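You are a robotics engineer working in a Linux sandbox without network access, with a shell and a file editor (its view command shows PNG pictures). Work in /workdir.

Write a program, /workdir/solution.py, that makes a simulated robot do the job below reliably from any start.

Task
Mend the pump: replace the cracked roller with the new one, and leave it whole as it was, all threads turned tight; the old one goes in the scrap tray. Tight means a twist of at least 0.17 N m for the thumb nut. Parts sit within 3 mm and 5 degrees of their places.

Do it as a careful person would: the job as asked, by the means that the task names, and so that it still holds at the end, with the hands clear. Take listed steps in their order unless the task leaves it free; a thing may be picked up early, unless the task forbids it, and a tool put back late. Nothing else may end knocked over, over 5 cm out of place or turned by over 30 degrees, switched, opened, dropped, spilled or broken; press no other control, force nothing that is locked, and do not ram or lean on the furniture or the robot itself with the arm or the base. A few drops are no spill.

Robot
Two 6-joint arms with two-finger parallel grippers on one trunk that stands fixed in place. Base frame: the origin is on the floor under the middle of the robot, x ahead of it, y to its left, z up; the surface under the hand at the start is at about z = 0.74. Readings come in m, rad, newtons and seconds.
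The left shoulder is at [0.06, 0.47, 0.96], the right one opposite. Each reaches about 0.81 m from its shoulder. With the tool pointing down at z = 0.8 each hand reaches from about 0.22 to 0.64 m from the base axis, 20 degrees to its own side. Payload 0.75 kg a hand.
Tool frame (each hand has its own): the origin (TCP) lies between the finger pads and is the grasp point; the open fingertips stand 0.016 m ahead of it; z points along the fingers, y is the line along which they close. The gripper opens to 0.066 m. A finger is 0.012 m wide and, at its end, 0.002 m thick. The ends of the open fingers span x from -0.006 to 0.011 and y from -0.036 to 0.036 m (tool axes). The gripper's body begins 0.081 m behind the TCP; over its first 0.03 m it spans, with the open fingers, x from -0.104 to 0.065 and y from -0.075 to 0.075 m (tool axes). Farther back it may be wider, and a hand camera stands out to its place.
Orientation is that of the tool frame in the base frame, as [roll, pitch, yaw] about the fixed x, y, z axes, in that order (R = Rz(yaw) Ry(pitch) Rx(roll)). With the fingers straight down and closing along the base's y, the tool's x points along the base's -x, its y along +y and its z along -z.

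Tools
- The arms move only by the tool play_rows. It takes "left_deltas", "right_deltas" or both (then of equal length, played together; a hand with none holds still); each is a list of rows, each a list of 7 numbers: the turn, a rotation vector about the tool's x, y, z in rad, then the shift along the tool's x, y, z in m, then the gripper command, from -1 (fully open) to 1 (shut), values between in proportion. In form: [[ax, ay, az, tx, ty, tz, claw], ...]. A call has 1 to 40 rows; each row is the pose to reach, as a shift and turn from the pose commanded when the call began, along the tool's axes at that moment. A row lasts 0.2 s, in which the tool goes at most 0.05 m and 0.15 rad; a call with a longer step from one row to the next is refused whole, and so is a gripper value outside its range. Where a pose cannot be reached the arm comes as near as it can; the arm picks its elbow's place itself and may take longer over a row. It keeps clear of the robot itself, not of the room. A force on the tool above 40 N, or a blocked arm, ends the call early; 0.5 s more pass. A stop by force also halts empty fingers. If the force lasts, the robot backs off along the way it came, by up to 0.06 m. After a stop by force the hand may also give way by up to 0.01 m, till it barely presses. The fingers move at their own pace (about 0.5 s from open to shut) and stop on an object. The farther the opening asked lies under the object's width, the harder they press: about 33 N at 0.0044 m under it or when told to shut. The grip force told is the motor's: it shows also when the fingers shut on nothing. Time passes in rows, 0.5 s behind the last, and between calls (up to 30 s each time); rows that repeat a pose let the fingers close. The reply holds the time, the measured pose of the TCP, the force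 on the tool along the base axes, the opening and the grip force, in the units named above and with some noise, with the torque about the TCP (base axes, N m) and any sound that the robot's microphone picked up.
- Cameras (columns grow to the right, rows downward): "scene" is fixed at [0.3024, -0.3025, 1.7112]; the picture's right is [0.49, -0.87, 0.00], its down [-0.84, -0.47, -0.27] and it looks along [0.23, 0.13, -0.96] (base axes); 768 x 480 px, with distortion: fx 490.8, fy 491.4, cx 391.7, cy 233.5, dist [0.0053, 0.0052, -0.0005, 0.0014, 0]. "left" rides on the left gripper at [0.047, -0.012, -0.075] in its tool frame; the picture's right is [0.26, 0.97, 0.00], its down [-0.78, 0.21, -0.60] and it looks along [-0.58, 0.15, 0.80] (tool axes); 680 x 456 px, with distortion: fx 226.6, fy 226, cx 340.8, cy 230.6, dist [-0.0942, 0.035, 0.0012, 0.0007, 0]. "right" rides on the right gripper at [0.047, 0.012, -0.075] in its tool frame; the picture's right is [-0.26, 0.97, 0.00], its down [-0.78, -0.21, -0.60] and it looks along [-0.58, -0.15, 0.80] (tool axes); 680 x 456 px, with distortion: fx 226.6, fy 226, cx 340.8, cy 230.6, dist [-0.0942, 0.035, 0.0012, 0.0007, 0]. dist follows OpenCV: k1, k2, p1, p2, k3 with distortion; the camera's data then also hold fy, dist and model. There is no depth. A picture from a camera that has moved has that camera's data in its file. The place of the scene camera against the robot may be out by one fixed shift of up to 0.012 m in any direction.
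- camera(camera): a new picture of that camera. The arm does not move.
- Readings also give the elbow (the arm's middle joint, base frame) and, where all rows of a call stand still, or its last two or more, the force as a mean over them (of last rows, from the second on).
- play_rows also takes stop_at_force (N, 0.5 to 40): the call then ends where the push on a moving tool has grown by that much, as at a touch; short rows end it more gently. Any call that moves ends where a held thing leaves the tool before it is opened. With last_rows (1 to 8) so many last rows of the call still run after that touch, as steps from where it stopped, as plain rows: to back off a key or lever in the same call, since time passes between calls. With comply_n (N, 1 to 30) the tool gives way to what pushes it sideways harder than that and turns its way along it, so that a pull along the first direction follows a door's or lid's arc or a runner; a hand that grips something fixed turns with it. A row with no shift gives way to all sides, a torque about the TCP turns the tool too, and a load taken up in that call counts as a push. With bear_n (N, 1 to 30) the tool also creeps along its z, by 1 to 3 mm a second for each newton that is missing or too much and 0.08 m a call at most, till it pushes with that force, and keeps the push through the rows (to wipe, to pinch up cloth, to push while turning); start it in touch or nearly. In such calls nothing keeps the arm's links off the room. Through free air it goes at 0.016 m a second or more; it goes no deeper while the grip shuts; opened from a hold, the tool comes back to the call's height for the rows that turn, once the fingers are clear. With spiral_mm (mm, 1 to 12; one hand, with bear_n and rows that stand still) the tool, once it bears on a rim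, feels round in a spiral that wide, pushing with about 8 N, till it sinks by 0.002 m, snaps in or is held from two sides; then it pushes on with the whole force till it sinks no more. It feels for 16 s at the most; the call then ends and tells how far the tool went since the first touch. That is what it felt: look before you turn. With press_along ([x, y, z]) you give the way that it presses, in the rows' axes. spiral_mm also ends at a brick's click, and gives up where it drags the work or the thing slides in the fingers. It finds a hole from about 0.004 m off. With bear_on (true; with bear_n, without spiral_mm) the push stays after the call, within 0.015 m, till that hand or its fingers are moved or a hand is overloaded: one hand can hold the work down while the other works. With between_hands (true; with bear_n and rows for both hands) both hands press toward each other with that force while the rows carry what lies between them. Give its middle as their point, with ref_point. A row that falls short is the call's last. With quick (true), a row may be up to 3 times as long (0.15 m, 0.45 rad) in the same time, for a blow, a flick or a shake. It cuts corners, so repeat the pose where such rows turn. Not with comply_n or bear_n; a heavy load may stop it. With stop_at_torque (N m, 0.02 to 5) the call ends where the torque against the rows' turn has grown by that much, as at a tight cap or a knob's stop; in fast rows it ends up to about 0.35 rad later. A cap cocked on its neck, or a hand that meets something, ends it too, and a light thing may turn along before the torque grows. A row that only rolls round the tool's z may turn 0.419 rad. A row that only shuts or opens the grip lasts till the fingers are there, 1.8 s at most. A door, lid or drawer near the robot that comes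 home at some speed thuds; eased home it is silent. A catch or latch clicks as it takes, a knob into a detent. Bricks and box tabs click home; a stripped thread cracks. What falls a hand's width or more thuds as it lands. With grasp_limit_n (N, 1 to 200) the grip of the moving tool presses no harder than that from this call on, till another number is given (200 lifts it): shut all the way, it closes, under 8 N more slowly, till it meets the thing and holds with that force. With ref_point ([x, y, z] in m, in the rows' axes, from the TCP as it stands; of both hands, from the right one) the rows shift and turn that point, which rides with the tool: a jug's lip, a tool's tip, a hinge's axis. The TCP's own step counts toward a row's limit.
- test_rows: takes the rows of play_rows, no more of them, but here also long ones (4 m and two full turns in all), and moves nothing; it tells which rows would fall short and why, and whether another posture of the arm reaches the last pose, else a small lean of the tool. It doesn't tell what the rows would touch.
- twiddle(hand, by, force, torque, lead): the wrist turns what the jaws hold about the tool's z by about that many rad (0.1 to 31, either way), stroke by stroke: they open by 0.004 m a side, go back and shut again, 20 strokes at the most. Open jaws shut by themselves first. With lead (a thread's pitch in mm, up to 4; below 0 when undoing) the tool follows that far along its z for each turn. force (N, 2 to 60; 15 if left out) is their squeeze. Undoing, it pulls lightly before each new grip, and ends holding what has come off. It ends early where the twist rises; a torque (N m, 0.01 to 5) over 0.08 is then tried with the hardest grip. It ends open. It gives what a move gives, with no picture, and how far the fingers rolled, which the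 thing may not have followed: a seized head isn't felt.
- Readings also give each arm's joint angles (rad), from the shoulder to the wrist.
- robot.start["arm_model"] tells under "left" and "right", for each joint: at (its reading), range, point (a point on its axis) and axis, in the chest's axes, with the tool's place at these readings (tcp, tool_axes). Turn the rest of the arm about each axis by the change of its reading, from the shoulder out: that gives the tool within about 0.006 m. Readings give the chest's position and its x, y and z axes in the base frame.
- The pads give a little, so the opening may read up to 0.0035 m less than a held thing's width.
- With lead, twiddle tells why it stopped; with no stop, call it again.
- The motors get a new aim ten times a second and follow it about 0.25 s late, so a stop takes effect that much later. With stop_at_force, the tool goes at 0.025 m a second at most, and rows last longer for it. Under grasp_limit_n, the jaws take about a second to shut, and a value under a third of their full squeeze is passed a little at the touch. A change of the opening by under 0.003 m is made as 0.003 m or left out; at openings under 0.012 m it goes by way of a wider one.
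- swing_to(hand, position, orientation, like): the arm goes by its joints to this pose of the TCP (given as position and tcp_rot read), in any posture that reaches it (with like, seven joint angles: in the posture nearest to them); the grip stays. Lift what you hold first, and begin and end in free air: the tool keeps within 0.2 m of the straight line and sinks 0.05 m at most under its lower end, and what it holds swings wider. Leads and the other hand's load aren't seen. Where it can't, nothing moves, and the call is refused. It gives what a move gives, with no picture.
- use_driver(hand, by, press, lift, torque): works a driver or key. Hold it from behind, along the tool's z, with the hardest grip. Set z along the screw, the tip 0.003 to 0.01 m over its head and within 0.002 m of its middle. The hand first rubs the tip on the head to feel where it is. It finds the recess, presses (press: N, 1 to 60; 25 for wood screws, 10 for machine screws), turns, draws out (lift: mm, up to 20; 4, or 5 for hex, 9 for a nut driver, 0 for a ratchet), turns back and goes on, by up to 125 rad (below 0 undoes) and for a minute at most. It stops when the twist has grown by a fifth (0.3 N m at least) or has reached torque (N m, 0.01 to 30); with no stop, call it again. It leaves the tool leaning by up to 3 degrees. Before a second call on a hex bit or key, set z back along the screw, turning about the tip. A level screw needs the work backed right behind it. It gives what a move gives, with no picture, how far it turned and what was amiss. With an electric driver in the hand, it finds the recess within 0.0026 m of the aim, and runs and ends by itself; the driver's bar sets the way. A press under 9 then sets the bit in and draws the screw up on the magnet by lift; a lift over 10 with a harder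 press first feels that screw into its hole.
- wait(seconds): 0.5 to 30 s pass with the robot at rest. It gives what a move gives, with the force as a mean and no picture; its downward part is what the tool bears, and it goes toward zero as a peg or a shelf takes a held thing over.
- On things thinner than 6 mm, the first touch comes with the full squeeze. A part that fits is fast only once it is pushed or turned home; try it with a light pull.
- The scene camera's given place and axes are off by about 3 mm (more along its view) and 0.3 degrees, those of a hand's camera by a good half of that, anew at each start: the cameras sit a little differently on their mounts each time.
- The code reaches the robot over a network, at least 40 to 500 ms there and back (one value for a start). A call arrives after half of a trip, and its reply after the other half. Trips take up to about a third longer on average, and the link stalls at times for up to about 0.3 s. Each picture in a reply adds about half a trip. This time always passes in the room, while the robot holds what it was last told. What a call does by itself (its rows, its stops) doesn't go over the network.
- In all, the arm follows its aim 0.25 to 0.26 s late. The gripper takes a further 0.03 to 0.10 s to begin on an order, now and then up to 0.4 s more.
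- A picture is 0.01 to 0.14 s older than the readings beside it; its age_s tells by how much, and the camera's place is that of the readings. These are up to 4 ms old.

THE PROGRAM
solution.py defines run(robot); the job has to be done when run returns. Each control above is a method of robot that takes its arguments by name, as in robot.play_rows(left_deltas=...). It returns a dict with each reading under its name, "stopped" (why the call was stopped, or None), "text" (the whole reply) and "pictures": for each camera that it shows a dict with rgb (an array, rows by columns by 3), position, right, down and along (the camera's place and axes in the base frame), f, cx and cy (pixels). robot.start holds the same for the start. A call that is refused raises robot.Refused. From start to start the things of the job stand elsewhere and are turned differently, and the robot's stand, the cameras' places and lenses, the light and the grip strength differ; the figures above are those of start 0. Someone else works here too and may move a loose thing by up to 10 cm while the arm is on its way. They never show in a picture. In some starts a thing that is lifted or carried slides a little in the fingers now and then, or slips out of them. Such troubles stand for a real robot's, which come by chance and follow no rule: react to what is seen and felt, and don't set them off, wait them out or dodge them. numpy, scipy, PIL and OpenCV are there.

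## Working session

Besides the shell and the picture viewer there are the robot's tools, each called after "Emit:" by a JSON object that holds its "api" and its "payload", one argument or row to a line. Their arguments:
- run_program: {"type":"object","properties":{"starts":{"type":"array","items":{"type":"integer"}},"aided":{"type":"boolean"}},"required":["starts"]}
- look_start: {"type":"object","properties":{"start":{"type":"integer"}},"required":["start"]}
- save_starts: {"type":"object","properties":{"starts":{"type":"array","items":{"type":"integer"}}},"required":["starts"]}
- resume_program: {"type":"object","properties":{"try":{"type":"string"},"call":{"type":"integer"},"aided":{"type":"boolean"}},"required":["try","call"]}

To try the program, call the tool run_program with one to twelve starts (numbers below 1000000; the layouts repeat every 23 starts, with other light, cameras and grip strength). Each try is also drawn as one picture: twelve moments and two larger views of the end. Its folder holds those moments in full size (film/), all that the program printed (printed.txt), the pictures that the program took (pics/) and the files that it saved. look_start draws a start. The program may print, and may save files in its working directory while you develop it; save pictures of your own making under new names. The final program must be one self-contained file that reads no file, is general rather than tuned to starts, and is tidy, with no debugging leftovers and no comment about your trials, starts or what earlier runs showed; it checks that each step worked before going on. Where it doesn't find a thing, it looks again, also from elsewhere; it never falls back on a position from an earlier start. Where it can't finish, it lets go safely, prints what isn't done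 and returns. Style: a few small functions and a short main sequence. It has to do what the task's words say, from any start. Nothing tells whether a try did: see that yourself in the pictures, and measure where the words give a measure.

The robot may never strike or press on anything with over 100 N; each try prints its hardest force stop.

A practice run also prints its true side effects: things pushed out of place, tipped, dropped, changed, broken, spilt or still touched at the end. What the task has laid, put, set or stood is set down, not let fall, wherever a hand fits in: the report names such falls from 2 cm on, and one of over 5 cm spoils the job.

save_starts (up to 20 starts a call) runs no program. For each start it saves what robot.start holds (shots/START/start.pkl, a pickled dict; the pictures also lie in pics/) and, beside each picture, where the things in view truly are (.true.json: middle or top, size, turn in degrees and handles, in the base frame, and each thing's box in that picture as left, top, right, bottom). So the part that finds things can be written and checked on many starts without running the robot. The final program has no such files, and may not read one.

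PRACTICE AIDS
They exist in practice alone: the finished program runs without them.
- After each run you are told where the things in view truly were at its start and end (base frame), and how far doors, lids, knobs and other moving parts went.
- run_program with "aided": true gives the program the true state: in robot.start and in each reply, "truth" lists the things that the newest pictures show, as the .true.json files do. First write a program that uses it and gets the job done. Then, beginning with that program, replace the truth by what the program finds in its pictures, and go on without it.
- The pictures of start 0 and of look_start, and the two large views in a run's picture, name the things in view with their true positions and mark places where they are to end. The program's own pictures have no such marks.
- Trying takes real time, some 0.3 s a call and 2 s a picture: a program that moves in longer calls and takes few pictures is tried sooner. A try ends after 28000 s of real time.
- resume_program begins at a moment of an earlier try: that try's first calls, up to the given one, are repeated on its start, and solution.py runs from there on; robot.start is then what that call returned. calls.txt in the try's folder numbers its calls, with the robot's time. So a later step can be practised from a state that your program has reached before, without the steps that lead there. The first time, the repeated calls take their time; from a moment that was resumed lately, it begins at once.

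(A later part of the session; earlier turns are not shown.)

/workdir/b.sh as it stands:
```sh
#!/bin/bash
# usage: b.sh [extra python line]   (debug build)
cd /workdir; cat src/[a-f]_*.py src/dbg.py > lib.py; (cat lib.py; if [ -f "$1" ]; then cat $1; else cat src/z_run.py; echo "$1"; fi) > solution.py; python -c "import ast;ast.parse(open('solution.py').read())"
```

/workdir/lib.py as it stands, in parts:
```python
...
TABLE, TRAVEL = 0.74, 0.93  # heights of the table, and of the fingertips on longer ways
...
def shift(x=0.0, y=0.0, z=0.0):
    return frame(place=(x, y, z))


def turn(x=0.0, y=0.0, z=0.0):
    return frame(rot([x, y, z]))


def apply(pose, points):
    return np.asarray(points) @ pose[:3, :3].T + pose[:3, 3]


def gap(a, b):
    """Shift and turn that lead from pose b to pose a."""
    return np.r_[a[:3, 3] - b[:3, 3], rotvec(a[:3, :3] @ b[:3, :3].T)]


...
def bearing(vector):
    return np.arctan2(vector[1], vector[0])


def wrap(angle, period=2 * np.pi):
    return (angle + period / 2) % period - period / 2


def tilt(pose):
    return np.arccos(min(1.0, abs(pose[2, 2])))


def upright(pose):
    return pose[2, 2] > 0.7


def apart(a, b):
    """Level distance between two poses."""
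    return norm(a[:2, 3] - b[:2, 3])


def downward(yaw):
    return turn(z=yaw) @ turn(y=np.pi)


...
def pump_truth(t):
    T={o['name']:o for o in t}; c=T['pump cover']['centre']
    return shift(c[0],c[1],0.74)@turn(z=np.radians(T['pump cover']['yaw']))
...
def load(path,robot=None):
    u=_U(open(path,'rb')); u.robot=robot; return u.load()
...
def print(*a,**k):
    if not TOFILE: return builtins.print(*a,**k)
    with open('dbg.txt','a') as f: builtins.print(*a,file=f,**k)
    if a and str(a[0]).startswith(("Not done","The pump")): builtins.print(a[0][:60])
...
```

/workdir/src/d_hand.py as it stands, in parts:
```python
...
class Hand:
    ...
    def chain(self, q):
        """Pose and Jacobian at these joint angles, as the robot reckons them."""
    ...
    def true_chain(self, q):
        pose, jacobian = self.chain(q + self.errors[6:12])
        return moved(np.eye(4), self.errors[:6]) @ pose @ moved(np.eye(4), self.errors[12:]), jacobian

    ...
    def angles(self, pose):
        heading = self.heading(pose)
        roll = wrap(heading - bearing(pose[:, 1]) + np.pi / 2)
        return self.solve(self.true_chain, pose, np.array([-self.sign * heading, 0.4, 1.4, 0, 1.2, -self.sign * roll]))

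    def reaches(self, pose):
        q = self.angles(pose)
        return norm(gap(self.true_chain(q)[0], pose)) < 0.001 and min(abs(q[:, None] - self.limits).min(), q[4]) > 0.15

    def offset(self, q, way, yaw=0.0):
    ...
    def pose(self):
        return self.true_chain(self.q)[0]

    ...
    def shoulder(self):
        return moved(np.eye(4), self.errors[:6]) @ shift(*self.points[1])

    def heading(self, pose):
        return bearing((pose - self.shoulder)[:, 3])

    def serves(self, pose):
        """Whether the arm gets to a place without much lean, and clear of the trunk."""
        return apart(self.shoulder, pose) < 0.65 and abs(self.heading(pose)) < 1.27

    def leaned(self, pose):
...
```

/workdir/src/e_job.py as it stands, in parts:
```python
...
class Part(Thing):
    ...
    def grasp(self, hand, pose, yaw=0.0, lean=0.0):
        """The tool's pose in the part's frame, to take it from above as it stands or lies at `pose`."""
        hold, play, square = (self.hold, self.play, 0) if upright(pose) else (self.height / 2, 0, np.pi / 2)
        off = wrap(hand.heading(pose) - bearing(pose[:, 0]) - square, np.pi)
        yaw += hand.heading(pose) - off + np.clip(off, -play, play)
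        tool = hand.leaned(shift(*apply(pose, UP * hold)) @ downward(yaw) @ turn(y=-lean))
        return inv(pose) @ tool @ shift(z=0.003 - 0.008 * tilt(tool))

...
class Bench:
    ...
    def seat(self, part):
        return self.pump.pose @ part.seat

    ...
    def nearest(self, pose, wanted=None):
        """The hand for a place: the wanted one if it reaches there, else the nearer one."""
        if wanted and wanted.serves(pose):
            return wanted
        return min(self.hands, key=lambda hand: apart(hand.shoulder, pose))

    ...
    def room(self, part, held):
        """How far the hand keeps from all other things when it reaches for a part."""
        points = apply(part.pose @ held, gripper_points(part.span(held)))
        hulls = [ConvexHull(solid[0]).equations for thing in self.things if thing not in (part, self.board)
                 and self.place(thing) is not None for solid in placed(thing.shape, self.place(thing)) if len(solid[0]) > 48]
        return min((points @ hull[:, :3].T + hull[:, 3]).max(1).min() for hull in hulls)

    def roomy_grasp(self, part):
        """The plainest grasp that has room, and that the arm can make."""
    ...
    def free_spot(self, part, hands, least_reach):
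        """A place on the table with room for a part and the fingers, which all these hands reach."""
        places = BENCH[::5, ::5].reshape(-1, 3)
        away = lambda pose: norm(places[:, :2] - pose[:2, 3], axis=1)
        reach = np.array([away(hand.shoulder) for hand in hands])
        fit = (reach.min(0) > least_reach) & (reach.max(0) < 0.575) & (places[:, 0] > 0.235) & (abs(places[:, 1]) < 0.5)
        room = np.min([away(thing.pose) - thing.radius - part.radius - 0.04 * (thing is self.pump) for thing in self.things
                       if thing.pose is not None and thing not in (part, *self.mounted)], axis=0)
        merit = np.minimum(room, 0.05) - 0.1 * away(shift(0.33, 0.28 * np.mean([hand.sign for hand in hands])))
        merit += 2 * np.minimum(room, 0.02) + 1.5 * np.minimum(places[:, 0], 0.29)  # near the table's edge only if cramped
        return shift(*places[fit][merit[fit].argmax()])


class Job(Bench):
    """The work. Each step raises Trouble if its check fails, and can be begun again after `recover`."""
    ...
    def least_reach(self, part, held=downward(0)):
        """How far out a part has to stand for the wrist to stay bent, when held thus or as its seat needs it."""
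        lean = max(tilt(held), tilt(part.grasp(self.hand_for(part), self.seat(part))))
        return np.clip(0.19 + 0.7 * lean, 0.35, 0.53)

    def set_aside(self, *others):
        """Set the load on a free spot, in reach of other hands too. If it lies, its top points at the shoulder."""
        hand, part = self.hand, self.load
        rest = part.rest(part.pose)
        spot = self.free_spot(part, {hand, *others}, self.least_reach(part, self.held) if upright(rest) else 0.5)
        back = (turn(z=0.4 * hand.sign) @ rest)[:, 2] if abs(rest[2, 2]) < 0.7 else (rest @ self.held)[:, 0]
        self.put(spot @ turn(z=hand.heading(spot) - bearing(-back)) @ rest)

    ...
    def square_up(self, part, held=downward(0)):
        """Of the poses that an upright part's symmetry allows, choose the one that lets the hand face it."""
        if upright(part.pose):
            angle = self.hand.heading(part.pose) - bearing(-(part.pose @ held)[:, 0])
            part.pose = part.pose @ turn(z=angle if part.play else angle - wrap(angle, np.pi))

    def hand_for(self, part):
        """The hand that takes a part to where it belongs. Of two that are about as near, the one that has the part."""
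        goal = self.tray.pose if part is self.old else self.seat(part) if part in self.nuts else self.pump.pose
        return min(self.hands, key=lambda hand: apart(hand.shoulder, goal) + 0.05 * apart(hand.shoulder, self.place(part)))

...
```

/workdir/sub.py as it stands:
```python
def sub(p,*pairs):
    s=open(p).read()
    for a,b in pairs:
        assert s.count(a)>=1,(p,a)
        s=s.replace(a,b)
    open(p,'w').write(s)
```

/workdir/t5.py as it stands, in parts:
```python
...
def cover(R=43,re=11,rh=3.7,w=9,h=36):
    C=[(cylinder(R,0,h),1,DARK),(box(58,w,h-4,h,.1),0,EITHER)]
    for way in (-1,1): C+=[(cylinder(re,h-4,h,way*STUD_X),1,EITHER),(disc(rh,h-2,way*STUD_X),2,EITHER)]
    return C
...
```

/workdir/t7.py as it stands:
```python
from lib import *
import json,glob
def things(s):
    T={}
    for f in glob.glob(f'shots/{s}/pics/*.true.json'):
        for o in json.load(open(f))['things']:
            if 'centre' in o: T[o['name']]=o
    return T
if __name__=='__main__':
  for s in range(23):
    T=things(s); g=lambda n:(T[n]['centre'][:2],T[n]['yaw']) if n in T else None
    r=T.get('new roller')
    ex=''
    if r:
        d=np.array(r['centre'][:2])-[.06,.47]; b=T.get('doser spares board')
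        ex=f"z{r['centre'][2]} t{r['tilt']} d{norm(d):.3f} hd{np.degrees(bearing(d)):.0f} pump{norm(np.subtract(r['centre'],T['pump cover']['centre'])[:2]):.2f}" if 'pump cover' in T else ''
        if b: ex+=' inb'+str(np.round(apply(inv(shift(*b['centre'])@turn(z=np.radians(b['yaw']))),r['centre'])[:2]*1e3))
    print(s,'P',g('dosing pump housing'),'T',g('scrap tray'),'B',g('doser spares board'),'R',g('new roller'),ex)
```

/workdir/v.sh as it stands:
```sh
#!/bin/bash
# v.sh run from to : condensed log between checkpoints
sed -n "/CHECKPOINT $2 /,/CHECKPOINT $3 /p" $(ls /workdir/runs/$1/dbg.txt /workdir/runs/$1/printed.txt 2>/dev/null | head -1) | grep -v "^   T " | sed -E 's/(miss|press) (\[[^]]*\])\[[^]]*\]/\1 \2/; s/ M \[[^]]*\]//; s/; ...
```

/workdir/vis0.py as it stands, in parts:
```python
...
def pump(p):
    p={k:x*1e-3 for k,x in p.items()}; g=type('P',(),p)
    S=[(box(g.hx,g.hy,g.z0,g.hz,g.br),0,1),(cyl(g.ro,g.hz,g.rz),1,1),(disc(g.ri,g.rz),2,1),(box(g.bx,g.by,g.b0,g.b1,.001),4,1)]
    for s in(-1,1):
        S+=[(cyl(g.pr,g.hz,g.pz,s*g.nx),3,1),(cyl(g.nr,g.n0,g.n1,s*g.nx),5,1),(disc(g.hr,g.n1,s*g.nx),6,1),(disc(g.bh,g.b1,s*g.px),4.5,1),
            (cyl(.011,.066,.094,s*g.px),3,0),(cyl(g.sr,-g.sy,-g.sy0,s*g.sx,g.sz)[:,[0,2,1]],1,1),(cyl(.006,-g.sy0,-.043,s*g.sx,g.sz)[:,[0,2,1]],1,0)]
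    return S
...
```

```bash
cd /workdir && grep -v "^$" runs/051_start2319/printed.txt | head -40 | cut -c1-110 | sed 's/the arm would meet the robot.s body//' ; cat t51.py >/dev/null; ./b.sh ""; python t51.py
```

```text
left shoulder [0.0601 0.4699 0.9602]
0.25 0.75 0 0 [(0.235, "")]
0.25 0.75 0 1.5 [(0.23, "")]
0.25 0.75 0 -1.5 [(0.235, "")]
0.25 0.75 0.8 0 [(0.29, "")]
0.25 0.85 0 0 []
0.15 0.75 0 0 [(0.24, "")]
0.15 0.75 0 1.5 [(0.22, "")]
0.15 0.75 0 -1.5 [(0.225, "")]
0.15 0.75 0.8 0 [(0.285, "")]
0.15 0.85 0 0 []
left hand would fall short: row 17, 18, 19, 20, 21, 22, 23, 24, 25, 26, 27, 28, 29, 30, 31 (row 17: the arm wo
0.05 0.75 0 0 [(0.245, "")]
0.05 0.75 0 1.5 [(0.225, "")]
0.05 0.75 0 -1.5 [(0.225, "")]
0.05 0.75 0.8 0 [(0.28, "")]
0.05 0.85 0 0 []
0.0 0.75 0 0 [(0.245, "")]
0.0 0.75 0 1.5 [(0.225, "")]
0.0 0.75 0 -1.5 [(0.22, "")]
0.0 0.75 0.8 0 [(0.28, "")]
0.0 0.85 0 0 []
-0.04 0.75 0 0 [(0.245, "")]
-0.04 0.75 0 1.5 [(0.225, "")]
-0.04 0.75 0 -1.5 [(0.22, "")]
-0.04 0.75 0.8 0 [(0.275, "")]
-0.04 0.85 0 0 []
-0.08 0.75 0 0 [(0.25, "")]
-0.08 0.75 0 1.5 [(0.225, "")]
-0.08 0.75 0 -1.5 [(0.22, "")]
-0.08 0.75 0.8 0 [(0.275, "")]
-0.08 0.85 0 0 []
-0.12 0.75 0 0 [(0.255, "")]
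-0.12 0.75 0 1.5 [(0.23, "")]
-0.12 0.75 0 -1.5 [(0.22, "")]
-0.12 0.75 0.8 0 [(0.275, "")]
-0.12 0.85 0 0 []
right shoulder [ 0.0601 -0.4701  0.9602]
0.25 0.75 0 0 [(0.235, "")]
0.25 0.75 0 1.5 [(0.235, "")]
0 pump [ 0.53 -0.14] r [(0.77), (0.58)] tray r [(0.97), (0.47)] new r 0.62 spot [0.33 0.  ] room 0.072 0.088 0.150 0.132
1 pump [0.43 0.05] r [(0.56), (0.64)] tray r [(0.87), (0.52)] new r 0.60 spot [ 0.28 -0.02] room 0.015 0.005 0.033 0.002
2 pump [ 0.51 -0.11] r [(0.73), (0.58)] tray r [(0.97), (0.44)] new r 0.48 spot [0.33 0.  ] room 0.038 0.055 0.118 0.100
3 pump [0.49 0.07] r [(0.59), (0.69)] tray r [(0.86), (0.55)] new r 0.60 spot [ 0.31 -0.02] room 0.045 0.037 0.048 0.020
4 pump [ 0.46 -0.15] r [(0.73), (0.51)] tray r [(1.04), (0.59)] new r 0.67 spot [0.32 0.  ] room 0.037 0.045 0.111 0.097
5 pump [ 0.46 -0.07] r [(0.67), (0.57)] tray r [(0.99), (0.52)] new r 0.60 spot [0.29 0.02] room 0.037 0.039 0.091 0.080
6 pump [ 0.47 -0.07] r [(0.68), (0.57)] tray r [(1.03), (0.57)] new r 0.54 spot [0.3  0.03] room 0.037 0.039 0.107 0.097
7 pump [0.47 0.07] r [(0.57), (0.68)] tray r [(0.92), (0.61)] new r 0.53 spot [ 0.3  -0.02] room 0.045 0.039 0.039 0.002
8 pump [ 0.47 -0.06] r [(0.67), (0.58)] tray r [(0.91), (0.53)] new r 0.54 spot [0.29 0.02] room 0.037 0.046 0.089 0.071
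9 pump [ 0.46 -0.08] r [(0.68), (0.56)] tray r [(0.93), (0.55)] new r 0.56 spot [0.3  0.03] room 0.034 0.050 0.097 0.085
10 pump [0.42 0.05] r [(0.56), (0.63)] tray r [(0.86), (0.47)] new r 0.53 spot [ 0.26 -0.01] room 0.014 0.007 0.036 0.003
11 pump [ 0.51 -0.1 ] r [(0.72), (0.58)] tray r [(0.93), (0.51)] new r 0.59 spot [0.33 0.  ] room 0.037 0.047 0.113 0.098
12 pump [ 0.53 -0.1 ] r [(0.74), (0.6)] tray r [(0.95), (0.46)] new r 0.53 spot [0.33 0.  ] room 0.053 0.072 0.132 0.114
13 pump [ 0.47 -0.06] r [(0.67), (0.58)] tray r [(0.89), (0.47)] new r 0.52 spot [0.29 0.02] room 0.036 0.051 0.093 0.083
14 pump [ 0.47 -0.08] r [(0.68), (0.57)] tray r [(0.95), (0.52)] new r 0.65 spot [0.29 0.01] room 0.037 0.042 0.091 0.077
15 pump [ 0.44 -0.  ] r [(0.61), (0.6)] tray r [(0.91), (0.49)] new r 0.59 spot [0.27 0.01] room 0.034 0.041 0.058 0.037
16 pump [ 0.47 -0.09] r [(0.7), (0.56)] tray r [(0.51), (1.18)] new r 0.59 spot [0.31 0.02] room 0.037 0.040 0.100 0.082
17 pump [ 0.44 -0.08] r [(0.67), (0.55)] tray r [(0.89), (0.47)] new r 0.57 spot [0.29 0.02] room 0.037 0.037 0.086 0.068
18 pump [ 0.44 -0.09] r [(0.68), (0.54)] tray r [(0.93), (0.53)] new r 0.62 spot [0.29 0.02] room 0.015 0.039 0.091 0.078
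19 pump [ 0.36 -0.02] r [(0.57), (0.54)] tray r [(0.89), (0.53)] new r 0.57 spot [0.24 0.  ] room -0.001 -0.003 0.024 0.010
20 pump [ 0.45 -0.04] r [(0.64), (0.58)] tray r [(0.86), (0.57)] new r 0.53 spot [0.29 0.02] room 0.025 0.038 0.069 0.049
21 pump [ 0.48 -0.08] r [(0.69), (0.57)] tray r [(0.94), (0.59)] new r 0.57 spot [0.3  0.01] room 0.041 0.054 0.091 0.078
22 pump [ 0.52 -0.1 ] r [(0.74), (0.59)] tray r [(0.96), (0.54)] new r 0.55 spot [0.33 0.  ] room 0.044 0.059 0.114 0.093
```

```bash
cd /workdir && ./v.sh 050_start2319 1 2 | cut -c1-200; echo; ./v.sh 050_start3699 1 2 | cut -c1-200;  ./v.sh 050_start3699 8 9 | cut -c1-200; grep -n "BENCH" src/*.py | head; for d in runs/04[0-9]_start* runs/03[0-9]_start*; do s=${d##*start}; if [ $((s % 23)) = 19 ]; then echo $d; fi; done
```

```text
== CHECKPOINT 1 call 19 t 40.9
 [0.33 0.32 0.93] sight [7.7 -0.7 -1.4][1.4 0.5 -5. ] 0.93 chi 7
 find new roller 1 0.97 [591.8 209.6 742. ][0. -0. 18.6]
 find new roller 1 0.93 [590.5 211.8 743. ][-0. 0. 36.1]
 measure new roller [-1.3 0.5 3.4][-0.1 -0.2 -0.1] 0.86 [-2.3 -0.4 -21.8] [0.5 -0. -0.8]
gripped t 70.3 p [588.1 212.2 764.5] op 0.0206 F [-9. 3.7 0.1] gf 33.4
 risen 0.0467 t 73.4 p [587.1 212.8 811.1] op 0.0206 F [1.8 -1.1 -2.5] gf 33.3
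 measure new roller [-0.3 -0.1 1.6][0. 0.2 -0.1] 0.69
 measure new roller [-0.1 0.1 0.3][0.1 -0.2 0. ] 0.71
down t 85.3 p [240. 68.1 756.4] op 0.0206 F [0.9 1.6 4.6] gf 33.6
[0.5 -2.6 0.2][-0.5 -0.6 -0.1]
 measure new roller [0.1 -0.1 -0.3][0. 0.1 -0. ] 0.81
 find new roller 2 0.95 [239.4 64.1 739. ][-0. 0. 45.4]
== CHECKPOINT 2 call 42 t 104.5


== CHECKPOINT 1 call 15 t 25.2
 [0.95 0.93] sight [4.2 -3.8 -0.4][1.7 0.6 -3.4] 0.95 chi 4
 find new roller 1 1.0 [587.9 209.9 742.3][0. -0. 145.8]
 find new roller 1 0.98 [585.3 209.7 743. ][0. -0. 145.9]
 measure new roller [-0. -0.2 2. ][0. 0.1 -0. ] 0.72 [0.1 0.1 -24.6] [0.8 -1.3 2.4] [-1.3 0.3 2.3] [-0.7 0.2 2.2]
gripped t 56.4 p [584.9 210. 761. ] op 0.0201 F [-8. 3. 0.4] gf 33.0
 risen 0.0450 t 59.5 p [582.6 210.4 806. ] op 0.0201 F [9.9 -5.9 -2.9] gf 32.8
 measure new roller [-1.9 1.4 3.2][0.1 0.1 -0. ] 0.72
 measure new roller [-0.2 0.2 0.6][-0.1 -0.2 -0. ] 0.64
down t 71.1 p [241.3 55.5 752.3] op 0.0201 F [0.6 -2.3 4.5] gf 33.4
[0.8 -2.8 0. ][-0.8 -0.6 -0.1]
 measure new roller [0.1 -0.1 0.1][-0.1 0. -0. ] 0.75
 find new roller 3 0.98 [240.8 55.6 739.2][-0. 0. 74.9]
== CHECKPOINT 2 call 40 t 89.0

== CHECKPOINT 8 call 171 t 410.9
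 find new roller 2 0.95 [240.1 54.3 738.4][-0. 0. 46.1]
 measure new roller [0.2 0.5 0.9][-0.1 -0. -0.1] 0.76 [-0.7 0.6 -24. ] [0. -0.4 -1.2]
gripped t 427.8 p [240.3 55.3 758.7] op 0.0205 F [-6.7 -17.5 0. ] gf 33.2
 risen 0.0462 t 430.8 p [239.6 53.8 804.9] op 0.0205 F [6.3 19.9 -1.5] gf 33.4
 measure new roller [0.1 -0. -0.1][0.2 -0.1 -0.1] 0.76
 [0.96 0.96] sight [-0. 0.2 0.1][0. -0. 0.1] 0.96 chi 0
 measure new roller [-0.3 -0.1 0.8][-0. -0.2 -0. ] 0.8 [0.2 -1.2 -1.3] [-0.8 0.6 -1.2] [-0.1 0.3 -1.2]
 press [-0.4 -0.2 -43.2] [1.6 3.4 -0.6]
 press [0.2 -0.5 -32.3] [-4.2 -6.5 -2.1]
 press [-0.1 -0.1 -22.2] [-7.1 -9.3 -1.8]
 press [-0.1 0.2 -10.6] [-7.9 -12.1 -2.9]
 press [0.2 -0.3 -0.3] [-2.7 -3.6 -0.4]
 press [0.1 -0.3 -0.2] [-2. -2.6 3.1]
 [1. 1.] sight [-0.3 -0.3 -0. ][0. 0. -0.1] 1.0 chi 0
 measure new roller [-0.1 -0.1 0.2][-0. 0.1 -0. ] 0.68
 [0.98 0.98] sight [0.1 0.3 0. ][0. 0. 0.] 0.98 chi 0
 measure new roller [-0.5 -0.2 0.5][-0.1 0. 0. ] 0.82
== CHECKPOINT 9 call 193 t 457.7
src/c_vision.py:5:BENCH = np.mgrid[0.17:0.78:CELL, -0.6:0.6:CELL, TABLE:TABLE:1j][..., 0].transpose(1, 2, 0)
src/c_vision.py:148:        table = self.tones(BENCH)
src/c_vision.py:154:        alike, size = self.likeness(thing, BENCH + UP * thing.height / 2), thing.radius / CELL
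src/c_vision.py:160:        merit = (inner - 1.1 * outer) * small * (BENCH[..., 0] < 0.72)
src/c_vision.py:162:            places.append(BENCH.reshape(-1, 3)[merit.argmax()])
src/c_vision.py:163:            merit[norm(BENCH - places[-1], axis=2) < 2 * thing.radius] = 0
src/e_job.py:231:        places = BENCH[::5, ::5].reshape(-1, 3)
runs/043_start2319
runs/044_start2319
runs/047_start3469
runs/035_start134
```

```bash
cd /workdir && grep -H "^ find" runs/0[345]*/dbg.txt runs/0[23]*/printed.txt 2>/dev/null | sed -E 's/\[ +/[/' | awk -F'[' '{split($2,a," "); if (a[1]+0>0 && a[1]+0<275) print $1, $2}' | grep -E " (0\.[789][0-9]?|1\.0) " | sed 's/runs\///; s/\/[a-z]*.txt//' | awk '!s[$1 $3 $4]++' | head -30; grep -h "Trouble: the .* is not where" runs/0[345]*/dbg.txt | sort | uniq -c
```

```text
040_start327: find cracked roller 1 0.71  273.4 -212.   751. ]
047_start3462: find cover 4 0.87  239.3 148.1 740.4]
047_start3462: find cover 3 0.78  246.5 156.9 736.2]
050_start2319: find new roller 2 0.95  239.4  64.1 739. ]
050_start3690: find bridge 2 0.95  254.8 269.2 737.9]
050_start3699: find new roller 3 0.98  240.8  55.6 739.2]
032_start0: find thumb nut 4 1.0  274.1 -295.5  738.7]
032_start1: find thumb nut 2 1.0  261.4 235.6 738.1]
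      1   sight [ -4.3 -21.2   1.6][ 1.6 -0.8 -0.3] 0.2 Trouble: the pump is not where it was.
      1   sight [ -4.5 -33.    3.9][ 2.8 -0.3  2. ] 0.2 Trouble: the pump is not where it was.
      1   sight [ 2.1 -1.2  2. ][3.2 0.8 0.4] 0.64 Trouble: the pump is not where it was.
      1   sight [ 2.4 -1.7  2.3][3.3 1.  0.5] 0.63 Trouble: the pump is not where it was.
      1   sight [ 2.6 -1.2  2.3][3.1 0.8 0.3] 0.64 Trouble: the pump is not where it was.
      1   sight [ 2.6 -1.9  2.4][3.7 1.1 0.5] 0.61 Trouble: the pump is not where it was.
      1   sight [-0.4  7.7  2.6][ 1.   0.2 -0.7] 0.65 Trouble: the pump is not where it was.
      1   sight [-0.9 -3.5  1.7][-2.2 -0.6 -5.7] 0.19 Trouble: the pump is not where it was.
      1   sight [-4.  -7.5  0.4][-0.6 -0.9 -2.8] 0.19 Trouble: the pump is not where it was.
      1   sight [47.  18.3 -4.1][-1.   2.6 -5.1] 0.25 Trouble: the pump is not where it was.
      4 Trouble: the bridge is not where it should be.
      8 Trouble: the new roller is not where it should be.
      8 Trouble: the thumb nut is not where it should be.
```

View /workdir/runs/050_start2319/film.png

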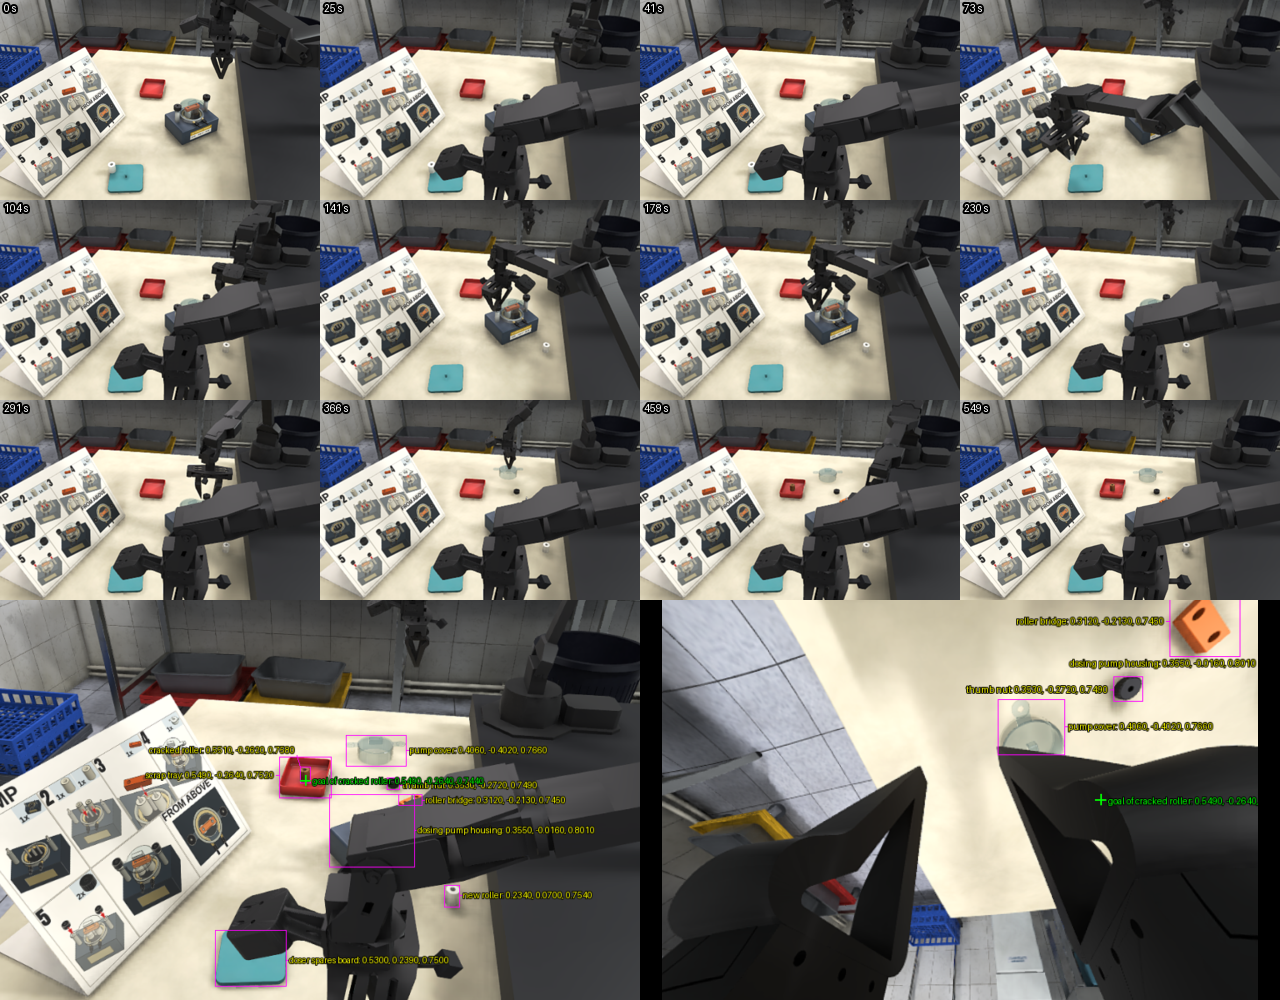

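```bash
cd /workdir && cp -r src src_v050 && python - <<'EOF'
from sub import sub
sub('src/d_hand.py',
('''        q = self.angles(pose)
        return norm(gap(self.true_chain(q)[0], pose)) < 0.001 and min(abs(q[:, None] - self.limits).min(), q[4]) > 0.15
''','''        """Whether the arm can take a pose, off the ends of its joints and with the gripper clear of the robot's stand."""
        q = self.angles(pose)
        clear = apply(self.chain(q)[0], [[0, 0.04, -0.115], [0, -0.04, -0.115]])[:, 0].min() > 0.217
        return clear and norm(gap(self.true_chain(q)[0], pose)) < 0.001 and min(abs(q[:, None] - self.limits).min(), q[4]) > 0.15
'''),
('''        """Whether the arm gets to a place without much lean, and clear of the trunk."""
        return apart(self.shoulder, pose) < 0.65 and abs(self.heading(pose)) < 1.27
''','''        """Whether the arm gets to a place without much lean, and however the hand is turned."""
        return apart(self.shoulder, pose) < 0.65 and pose[0, 3] > 0.265
'''))
sub('src/e_job.py',
('''        fit = (reach.min(0) > least_reach) & (reach.max(0) < 0.575) & (places[:, 0] > 0.235) & (abs(places[:, 1]) < 0.5)
''','''        fit = (reach.min(0) > least_reach) & (reach.max(0) < 0.635) & (away(self.hand.shoulder) < 0.575)
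        fit &= (places[:, 0] > 0.275) & (abs(places[:, 1]) < 0.5)
'''),
('''        merit += 2 * np.minimum(room, 0.02) + 1.5 * np.minimum(places[:, 0], 0.29)  # near the table's edge only if cramped
''','''        merit += 2 * np.minimum(room, -0.02) - 1.5 * np.maximum(reach.max(0), 0.575)  # far out only if cramped
'''),
('''        spot = self.free_spot(part, {hand, *others}, self.least_reach(part, self.held) if upright(rest) else 0.5)
''','''        hands, least_reach = ({hand, *others}, self.least_reach(part, self.held)) if upright(rest) else ({hand}, 0.5)
        spot = self.free_spot(part, hands, least_reach)
'''),
('''"""Set the load on a free spot, in reach of other hands too. If it lies, its top points at the shoulder."""''',
 '''"""Set the load on a free spot: if it stands, in reach of other hands too; if it lies, with its top to the shoulder."""'''))
EOF
./b.sh ""; cat > t55.py <<'EOF'
from t7 import *
class R:
    Refused=Exception
for s in range(23):
    R.start=pickle.load(open(f'shots/{s}/start.pkl','rb')); T=things(s); job=Job(R); job.pump.pose=pump_truth(T.values())
    P=lambda n:next((shift(*v['centre'][:2],TABLE) for k,v in T.items() if n in k),shift(.55,.6,TABLE))
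    job.tray.pose=P('tray'); job.board.pose=P('board'); job.new.pose=new=P('new roller')
    L=pickle.load(open('v/lay.pkl','rb'))
    if s in L: job.tray.pose=L[s][0]
    out=f"{s} pump {job.pump.pose[:2,3].round(2)} r {[float(round(apart(h.shoulder,job.pump.pose),2)) for h in job.hands]}"
    for part in (job.new,job.old,job.cover):
        taker=job.hand_for(part); giver=job.hand=job.hands[taker is job.hands[0]]
        if part is job.old and job.nearest(job.pump.pose) is taker: out+=' | -'; continue
        if part is job.new and taker.serves(new): out+=' | -'; continue
        lr=job.least_reach(part,part.grasp(giver,new if part is job.new else job.seat(part)) if part is not job.cover else downward(0))
        keep=part.pose; part.pose=job.free_spot(part,set(job.hands),lr); out+=f' | {part.name[:3]} {lr:.2f} {part.pose[:2,3].round(2)} r {apart(taker.shoulder,part.pose):.2f} d {apart(part.pose,job.pump.pose):.3f}'
        for h in job.hands:
            held=part.grasp(h,part.pose); job.hand=h; job.square_up(part,held)
            out+=f' {job.room(part,held):.3f}{"" if h.reaches(part.pose@held) else "!"}'
        part.pose=keep
    print(out)
print(job.pump.radius,job.cover.radius)
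EOF
python t55.py
```

```text
0 pump [ 0.53 -0.14] r [0.77, 0.58] | new 0.35 [0.33 0.  ] r 0.54 d 0.247 0.072 0.087 | - | cov 0.35 [0.32 0.01] r 0.55 d 0.261 0.084 0.084
1 pump [0.43 0.05] r [0.56, 0.64] | - | cra 0.36 [ 0.28 -0.06] r 0.47 d 0.187 0.030 0.013 | cov 0.35 [ 0.28 -0.06] r 0.57 d 0.187 0.014 0.014
2 pump [ 0.51 -0.11] r [0.73, 0.58] | new 0.35 [0.33 0.  ] r 0.54 d 0.212 0.038 0.054 | - | cov 0.35 [0.29 0.03] r 0.55 d 0.262 0.087 0.087
3 pump [0.49 0.07] r [0.59, 0.69] | - | cra 0.52 [0.3 0. ] r 0.53 d 0.199 0.039 0.037 | cov 0.35 [ 0.28 -0.06] r 0.57 d 0.244 0.065 0.065
4 pump [ 0.46 -0.15] r [0.73, 0.51] | new 0.50 [0.32 0.  ] r 0.54 d 0.202 0.037 0.045 | - | cov 0.35 [0.28 0.04] r 0.56 d 0.259 0.082 0.082
5 pump [ 0.46 -0.07] r [0.67, 0.57] | new 0.35 [0.28 0.02] r 0.54 d 0.200 0.039 0.041 | - | cov 0.35 [0.28 0.06] r 0.57 d 0.221 0.060 0.060
6 pump [ 0.47 -0.07] r [0.68, 0.57] | new 0.35 [0.3  0.03] r 0.55 d 0.197 0.037 0.039 | - | cov 0.35 [0.28 0.06] r 0.57 d 0.230 0.060 0.060
7 pump [0.47 0.07] r [0.57, 0.68] | - | cra 0.53 [0.31 0.  ] r 0.53 d 0.179 0.037 0.034 | cov 0.35 [ 0.28 -0.06] r 0.57 d 0.235 0.064 0.063
8 pump [ 0.47 -0.06] r [0.67, 0.58] | new 0.35 [0.28 0.01] r 0.53 d 0.198 0.037 0.044 | - | cov 0.35 [0.28 0.06] r 0.57 d 0.220 0.069 0.067
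9 pump [ 0.46 -0.08] r [0.68, 0.56] | new 0.35 [0.3  0.03] r 0.55 d 0.198 0.034 0.050 | - | cov 0.35 [0.28 0.06] r 0.57 d 0.232 0.064 0.063
10 pump [0.42 0.05] r [0.56, 0.63] | - | cra 0.35 [ 0.28 -0.06] r 0.47 d 0.178 0.022 0.003 | cov 0.35 [ 0.28 -0.08] r 0.59 d 0.190 0.014 0.019
11 pump [ 0.51 -0.1 ] r [0.72, 0.58] | new 0.35 [0.33 0.  ] r 0.54 d 0.203 0.037 0.047 | - | cov 0.35 [0.28 0.03] r 0.55 d 0.261 0.087 0.087
12 pump [ 0.53 -0.1 ] r [0.74, 0.6] | new 0.35 [0.33 0.  ] r 0.54 d 0.227 0.053 0.069 | - | cov 0.35 [0.3  0.01] r 0.54 d 0.258 0.083 0.083
13 pump [ 0.47 -0.06] r [0.67, 0.58] | new 0.35 [0.29 0.02] r 0.54 d 0.198 0.036 0.046 | - | cov 0.35 [0.28 0.06] r 0.57 d 0.226 0.054 0.053
14 pump [ 0.47 -0.08] r [0.68, 0.57] | new 0.43 [0.29 0.01] r 0.53 d 0.200 0.037 0.042 | - | cov 0.35 [0.28 0.06] r 0.57 d 0.235 0.066 0.063
15 pump [ 0.44 -0.  ] r [0.61, 0.6] | - | - | cov 0.35 [0.28 0.06] r 0.57 d 0.173 0.059 0.058
16 pump [ 0.47 -0.09] r [0.7, 0.56] | new 0.35 [0.31 0.02] r 0.55 d 0.197 0.037 0.040 | cra 0.53 [0.31 0.  ] r 0.53 d 0.187 0.037 0.037 | cov 0.35 [0.28 0.06] r 0.57 d 0.245 0.067 0.067
17 pump [ 0.44 -0.08] r [0.67, 0.55] | new 0.35 [0.28 0.04] r 0.56 d 0.201 0.037 0.045 | - | cov 0.35 [0.28 0.06] r 0.57 d 0.213 0.060 0.058
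18 pump [ 0.44 -0.09] r [0.68, 0.54] | new 0.36 [0.28 0.02] r 0.54 d 0.197 0.022 0.046 | - | cov 0.35 [0.28 0.06] r 0.57 d 0.222 0.055 0.053
19 pump [ 0.36 -0.02] r [0.57, 0.54] | new 0.35 [0.28 0.08] r 0.59 d 0.128 0.001 0.011 | - | cov 0.35 [0.28 0.12] r 0.63 d 0.162 0.045 0.038
20 pump [ 0.45 -0.04] r [0.64, 0.58] | new 0.35 [0.28 0.06] r 0.57 d 0.193 0.037 0.044 | - | cov 0.35 [0.28 0.06] r 0.57 d 0.193 0.060 0.058
21 pump [ 0.48 -0.08] r [0.69, 0.57] | new 0.35 [0.3  0.01] r 0.54 d 0.200 0.041 0.054 | - | cov 0.35 [0.28 0.06] r 0.57 d 0.243 0.076 0.077
22 pump [ 0.52 -0.1 ] r [0.74, 0.59] | new 0.35 [0.33 0.  ] r 0.54 d 0.218 0.044 0.056 | - | cov 0.35 [0.29 0.01] r 0.53 d 0.258 0.081 0.081
0.09615463235764658 0.0721
```

```bash
cd /workdir && sed -i 's/merit += 2 \* np.minimum(room, -0.02) - /merit += 2 * np.minimum(room, 0) - /' src/e_job.py && ./b.sh "" && python t55.py | egrep "^(1|10|15|19|20|17) "; grep -n "def gripper_points" -A12 src/b_shapes.py; cat > t56.py <<'EOF'
from t7 import *
class R:
    Refused=Exception
s=0
R.start=pickle.load(open(f'shots/{s}/start.pkl','rb')); T=things(s); job=Job(R); job.pump.pose=pump_truth(T.values())
job.mounted=[]
for part in (job.new,job.bridge,job.cover):
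  for y in (0.3,0.2,0.05):
    for x in (0.26,0.245,0.23,0.215,0.2):
        out=f'{part.name} {x} {y}'
        for yaw in (0,.8,1.6,2.4)[:1 if part.play else 4]:
            part.pose=shift(x,y,TABLE)@turn(z=yaw); job.square_up(part)
            held=job.roomy_grasp(part); t=part.pose@held
            out+=f' | {job.hand.reaches(t)} yaw {wrap(bearing(-t[:,0])-job.hand.heading(t)):.2f} tilt {tilt(t):.2f}'
        print(out)
  part.pose=None
EOF
python t56.py
```

```text
1 pump [0.43 0.05] r [0.56, 0.64] | - | cra 0.36 [ 0.28 -0.06] r 0.47 d 0.187 0.030 0.013 | cov 0.35 [ 0.28 -0.09] r 0.60 d 0.206 0.028 0.033
10 pump [0.42 0.05] r [0.56, 0.63] | - | cra 0.35 [ 0.28 -0.06] r 0.47 d 0.178 0.022 0.003 | cov 0.35 [ 0.28 -0.11] r 0.62 d 0.212 0.032 0.044
15 pump [ 0.44 -0.  ] r [0.61, 0.6] | - | - | cov 0.35 [0.28 0.12] r 0.63 d 0.203 0.060 0.045
17 pump [ 0.44 -0.08] r [0.67, 0.55] | new 0.35 [0.28 0.04] r 0.56 d 0.201 0.037 0.045 | - | cov 0.35 [0.28 0.06] r 0.57 d 0.213 0.060 0.058
19 pump [ 0.36 -0.02] r [0.57, 0.54] | new 0.35 [0.28 0.1 ] r 0.61 d 0.145 0.001 0.028! | - | cov 0.35 [0.28 0.12] r 0.63 d 0.162 0.045 0.038
20 pump [ 0.45 -0.04] r [0.64, 0.58] | new 0.35 [0.28 0.06] r 0.57 d 0.193 0.037 0.044 | - | cov 0.35 [0.28 0.09] r 0.60 d 0.209 0.061 0.052
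48:def gripper_points(opening):
49-    """Points along the fingers' edges and over the underside of the gripper's body."""
50-    edges = [np.vstack(np.linspace(points[:4], points[4:], 15)) for points, _, _ in finger_shape(opening)[::2]]
51-    return np.vstack(edges + [disc(radius, -94, -20) for radius in range(25, 90, 10)])
52-
53-
54-STUD_X, PIN_X = 61.1, 17.2
55-HOUSING = [(box(77.9, 59.85, 3.1, 63.3, 5.1), 0, DARK), (cylinder(43, 63.3, 75), 1, EITHER), (disc(37, 75), 2, DARK)]
56-COVER = [(box(15, 6, 36, 52, 1), 0, UNUSED), (cylinder(43, 0, 36), 1, DARK), (box(58, 9, 32, 36, 0.1), 0, EITHER)]
57-BRIDGE = [(box(27.05, 8.05, 0.2, 11.3, 1), 0, EITHER)]
58-for way in (-1, 1):
59-    HOUSING += [(cylinder(8, 63.3, 106.5, way * STUD_X), 3, EITHER),  # post
60-                (cylinder(3, 106.5, 123, way * STUD_X), 4, UNUSED),  # stud
new roller 0.26 0.3 | True yaw -0.00 tilt 0.00
new roller 0.245 0.3 | True yaw -0.00 tilt 0.00
new roller 0.23 0.3 | True yaw 0.52 tilt 0.00
new roller 0.215 0.3 | True yaw -2.09 tilt 0.30
new roller 0.2 0.3 | True yaw -2.09 tilt 0.30
new roller 0.26 0.2 | True yaw -0.00 tilt 0.00
new roller 0.245 0.2 | True yaw 0.52 tilt 0.00
new roller 0.23 0.2 | True yaw 1.05 tilt 0.00
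new roller 0.215 0.2 | True yaw -1.57 tilt 0.30
new roller 0.2 0.2 | True yaw -2.09 tilt 0.30
new roller 0.26 0.05 | True yaw -0.00 tilt 0.00
new roller 0.245 0.05 | True yaw 0.52 tilt 0.00
new roller 0.23 0.05 | True yaw 1.05 tilt 0.00
new roller 0.215 0.05 | True yaw -1.57 tilt 0.30
new roller 0.2 0.05 | True yaw -1.57 tilt 0.30
bridge 0.26 0.3 | True yaw 0.70 tilt 0.00 | True yaw 1.50 tilt 0.00 | True yaw -0.84 tilt 0.00 | True yaw -0.04 tilt 0.00
bridge 0.245 0.3 | True yaw 0.74 tilt 0.00 | True yaw -0.03 tilt 0.00 | True yaw -2.37 tilt 0.00 | True yaw 0.00 tilt 0.00
bridge 0.23 0.3 | True yaw 0.79 tilt 0.00 | True yaw -1.56 tilt 0.30 | True yaw -2.33 tilt 0.00 | True yaw -1.53 tilt 0.30
bridge 0.215 0.3 | True yaw -2.31 tilt 0.30 | True yaw -1.51 tilt 0.55 | True yaw -2.28 tilt 0.30 | True yaw -1.48 tilt 0.55
bridge 0.2 0.3 | True yaw -2.26 tilt 0.30 | False yaw -1.46 tilt 0.00 | True yaw -2.23 tilt 0.30 | False yaw 0.14 tilt 0.00
bridge 0.26 0.2 | True yaw 0.93 tilt 0.00 | True yaw -1.41 tilt 0.00 | True yaw -0.61 tilt 0.00 | True yaw 0.19 tilt 0.00
bridge 0.245 0.2 | True yaw 0.97 tilt 0.00 | True yaw -1.37 tilt 0.30 | True yaw -2.14 tilt 0.00 | True yaw 0.23 tilt 0.00
bridge 0.23 0.2 | True yaw 1.01 tilt 0.00 | True yaw -1.33 tilt 0.30 | True yaw -2.10 tilt 0.00 | True yaw -1.30 tilt 0.30
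bridge 0.215 0.2 | True yaw -2.09 tilt 0.30 | True yaw -1.29 tilt 0.55 | True yaw -2.06 tilt 0.30 | True yaw -1.27 tilt 0.55
bridge 0.2 0.2 | True yaw -2.05 tilt 0.30 | False yaw -1.25 tilt 0.00 | True yaw -2.02 tilt 0.30 | False yaw 0.35 tilt 0.00
bridge 0.26 0.05 | True yaw 1.13 tilt 0.00 | True yaw -1.22 tilt 0.00 | True yaw -0.42 tilt 0.00 | True yaw 0.38 tilt 0.00
bridge 0.245 0.05 | True yaw 1.16 tilt 0.00 | True yaw -1.19 tilt 0.30 | True yaw -1.96 tilt 0.00 | True yaw 0.41 tilt 0.00
bridge 0.23 0.05 | True yaw 1.19 tilt 0.00 | True yaw -1.16 tilt 0.30 | True yaw -1.93 tilt 0.00 | True yaw -1.13 tilt 0.30
bridge 0.215 0.05 | True yaw -1.92 tilt 0.30 | True yaw -1.13 tilt 0.55 | True yaw -1.89 tilt 0.30 | True yaw -1.10 tilt 0.55
bridge 0.2 0.05 | True yaw -1.89 tilt 0.30 | False yaw -1.09 tilt 0.00 | True yaw -1.86 tilt 0.30 | True yaw -2.64 tilt 0.55
cover 0.26 0.3 | True yaw 0.70 tilt 0.00 | True yaw 1.50 tilt 0.00 | True yaw -0.84 tilt 0.00 | True yaw -0.04 tilt 0.00
cover 0.245 0.3 | True yaw 0.74 tilt 0.00 | True yaw -0.03 tilt 0.00 | True yaw -2.37 tilt 0.00 | True yaw 0.00 tilt 0.00
cover 0.23 0.3 | True yaw 0.79 tilt 0.00 | True yaw -1.56 tilt 0.30 | True yaw -2.33 tilt 0.00 | True yaw -1.53 tilt 0.30
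cover 0.215 0.3 | True yaw -2.31 tilt 0.30 | True yaw -1.51 tilt 0.55 | True yaw -2.28 tilt 0.30 | True yaw -1.48 tilt 0.55
cover 0.2 0.3 | True yaw -2.26 tilt 0.30 | False yaw -1.46 tilt 0.00 | True yaw -2.23 tilt 0.30 | False yaw 0.14 tilt 0.00
cover 0.26 0.2 | True yaw 0.93 tilt 0.00 | True yaw -1.41 tilt 0.00 | True yaw -0.61 tilt 0.00 | True yaw 0.19 tilt 0.00
cover 0.245 0.2 | True yaw 0.97 tilt 0.00 | True yaw -1.37 tilt 0.30 | True yaw -2.14 tilt 0.00 | True yaw 0.23 tilt 0.00
cover 0.23 0.2 | True yaw 1.01 tilt 0.00 | True yaw -1.33 tilt 0.30 | True yaw -2.10 tilt 0.00 | True yaw -1.30 tilt 0.30
cover 0.215 0.2 | True yaw -2.09 tilt 0.30 | True yaw -1.29 tilt 0.55 | True yaw -2.06 tilt 0.30 | True yaw -1.27 tilt 0.55
cover 0.2 0.2 | True yaw -2.05 tilt 0.30 | False yaw -1.25 tilt 0.00 | True yaw -2.02 tilt 0.30 | False yaw 0.35 tilt 0.00
cover 0.26 0.05 | True yaw 1.13 tilt 0.00 | True yaw -1.22 tilt 0.00 | True yaw -0.42 tilt 0.00 | True yaw 0.38 tilt 0.00
cover 0.245 0.05 | True yaw 1.16 tilt 0.00 | True yaw -1.19 tilt 0.30 | True yaw -1.96 tilt 0.00 | True yaw 0.41 tilt 0.00
cover 0.23 0.05 | True yaw 1.19 tilt 0.00 | True yaw -1.16 tilt 0.30 | True yaw -1.93 tilt 0.00 | True yaw -1.13 tilt 0.30
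cover 0.215 0.05 | True yaw -1.92 tilt 0.30 | True yaw -1.13 tilt 0.55 | True yaw -1.89 tilt 0.30 | True yaw -1.10 tilt 0.55
cover 0.2 0.05 | True yaw -1.89 tilt 0.30 | False yaw -1.09 tilt 0.00 | True yaw -1.86 tilt 0.30 | True yaw -2.64 tilt 0.55
```

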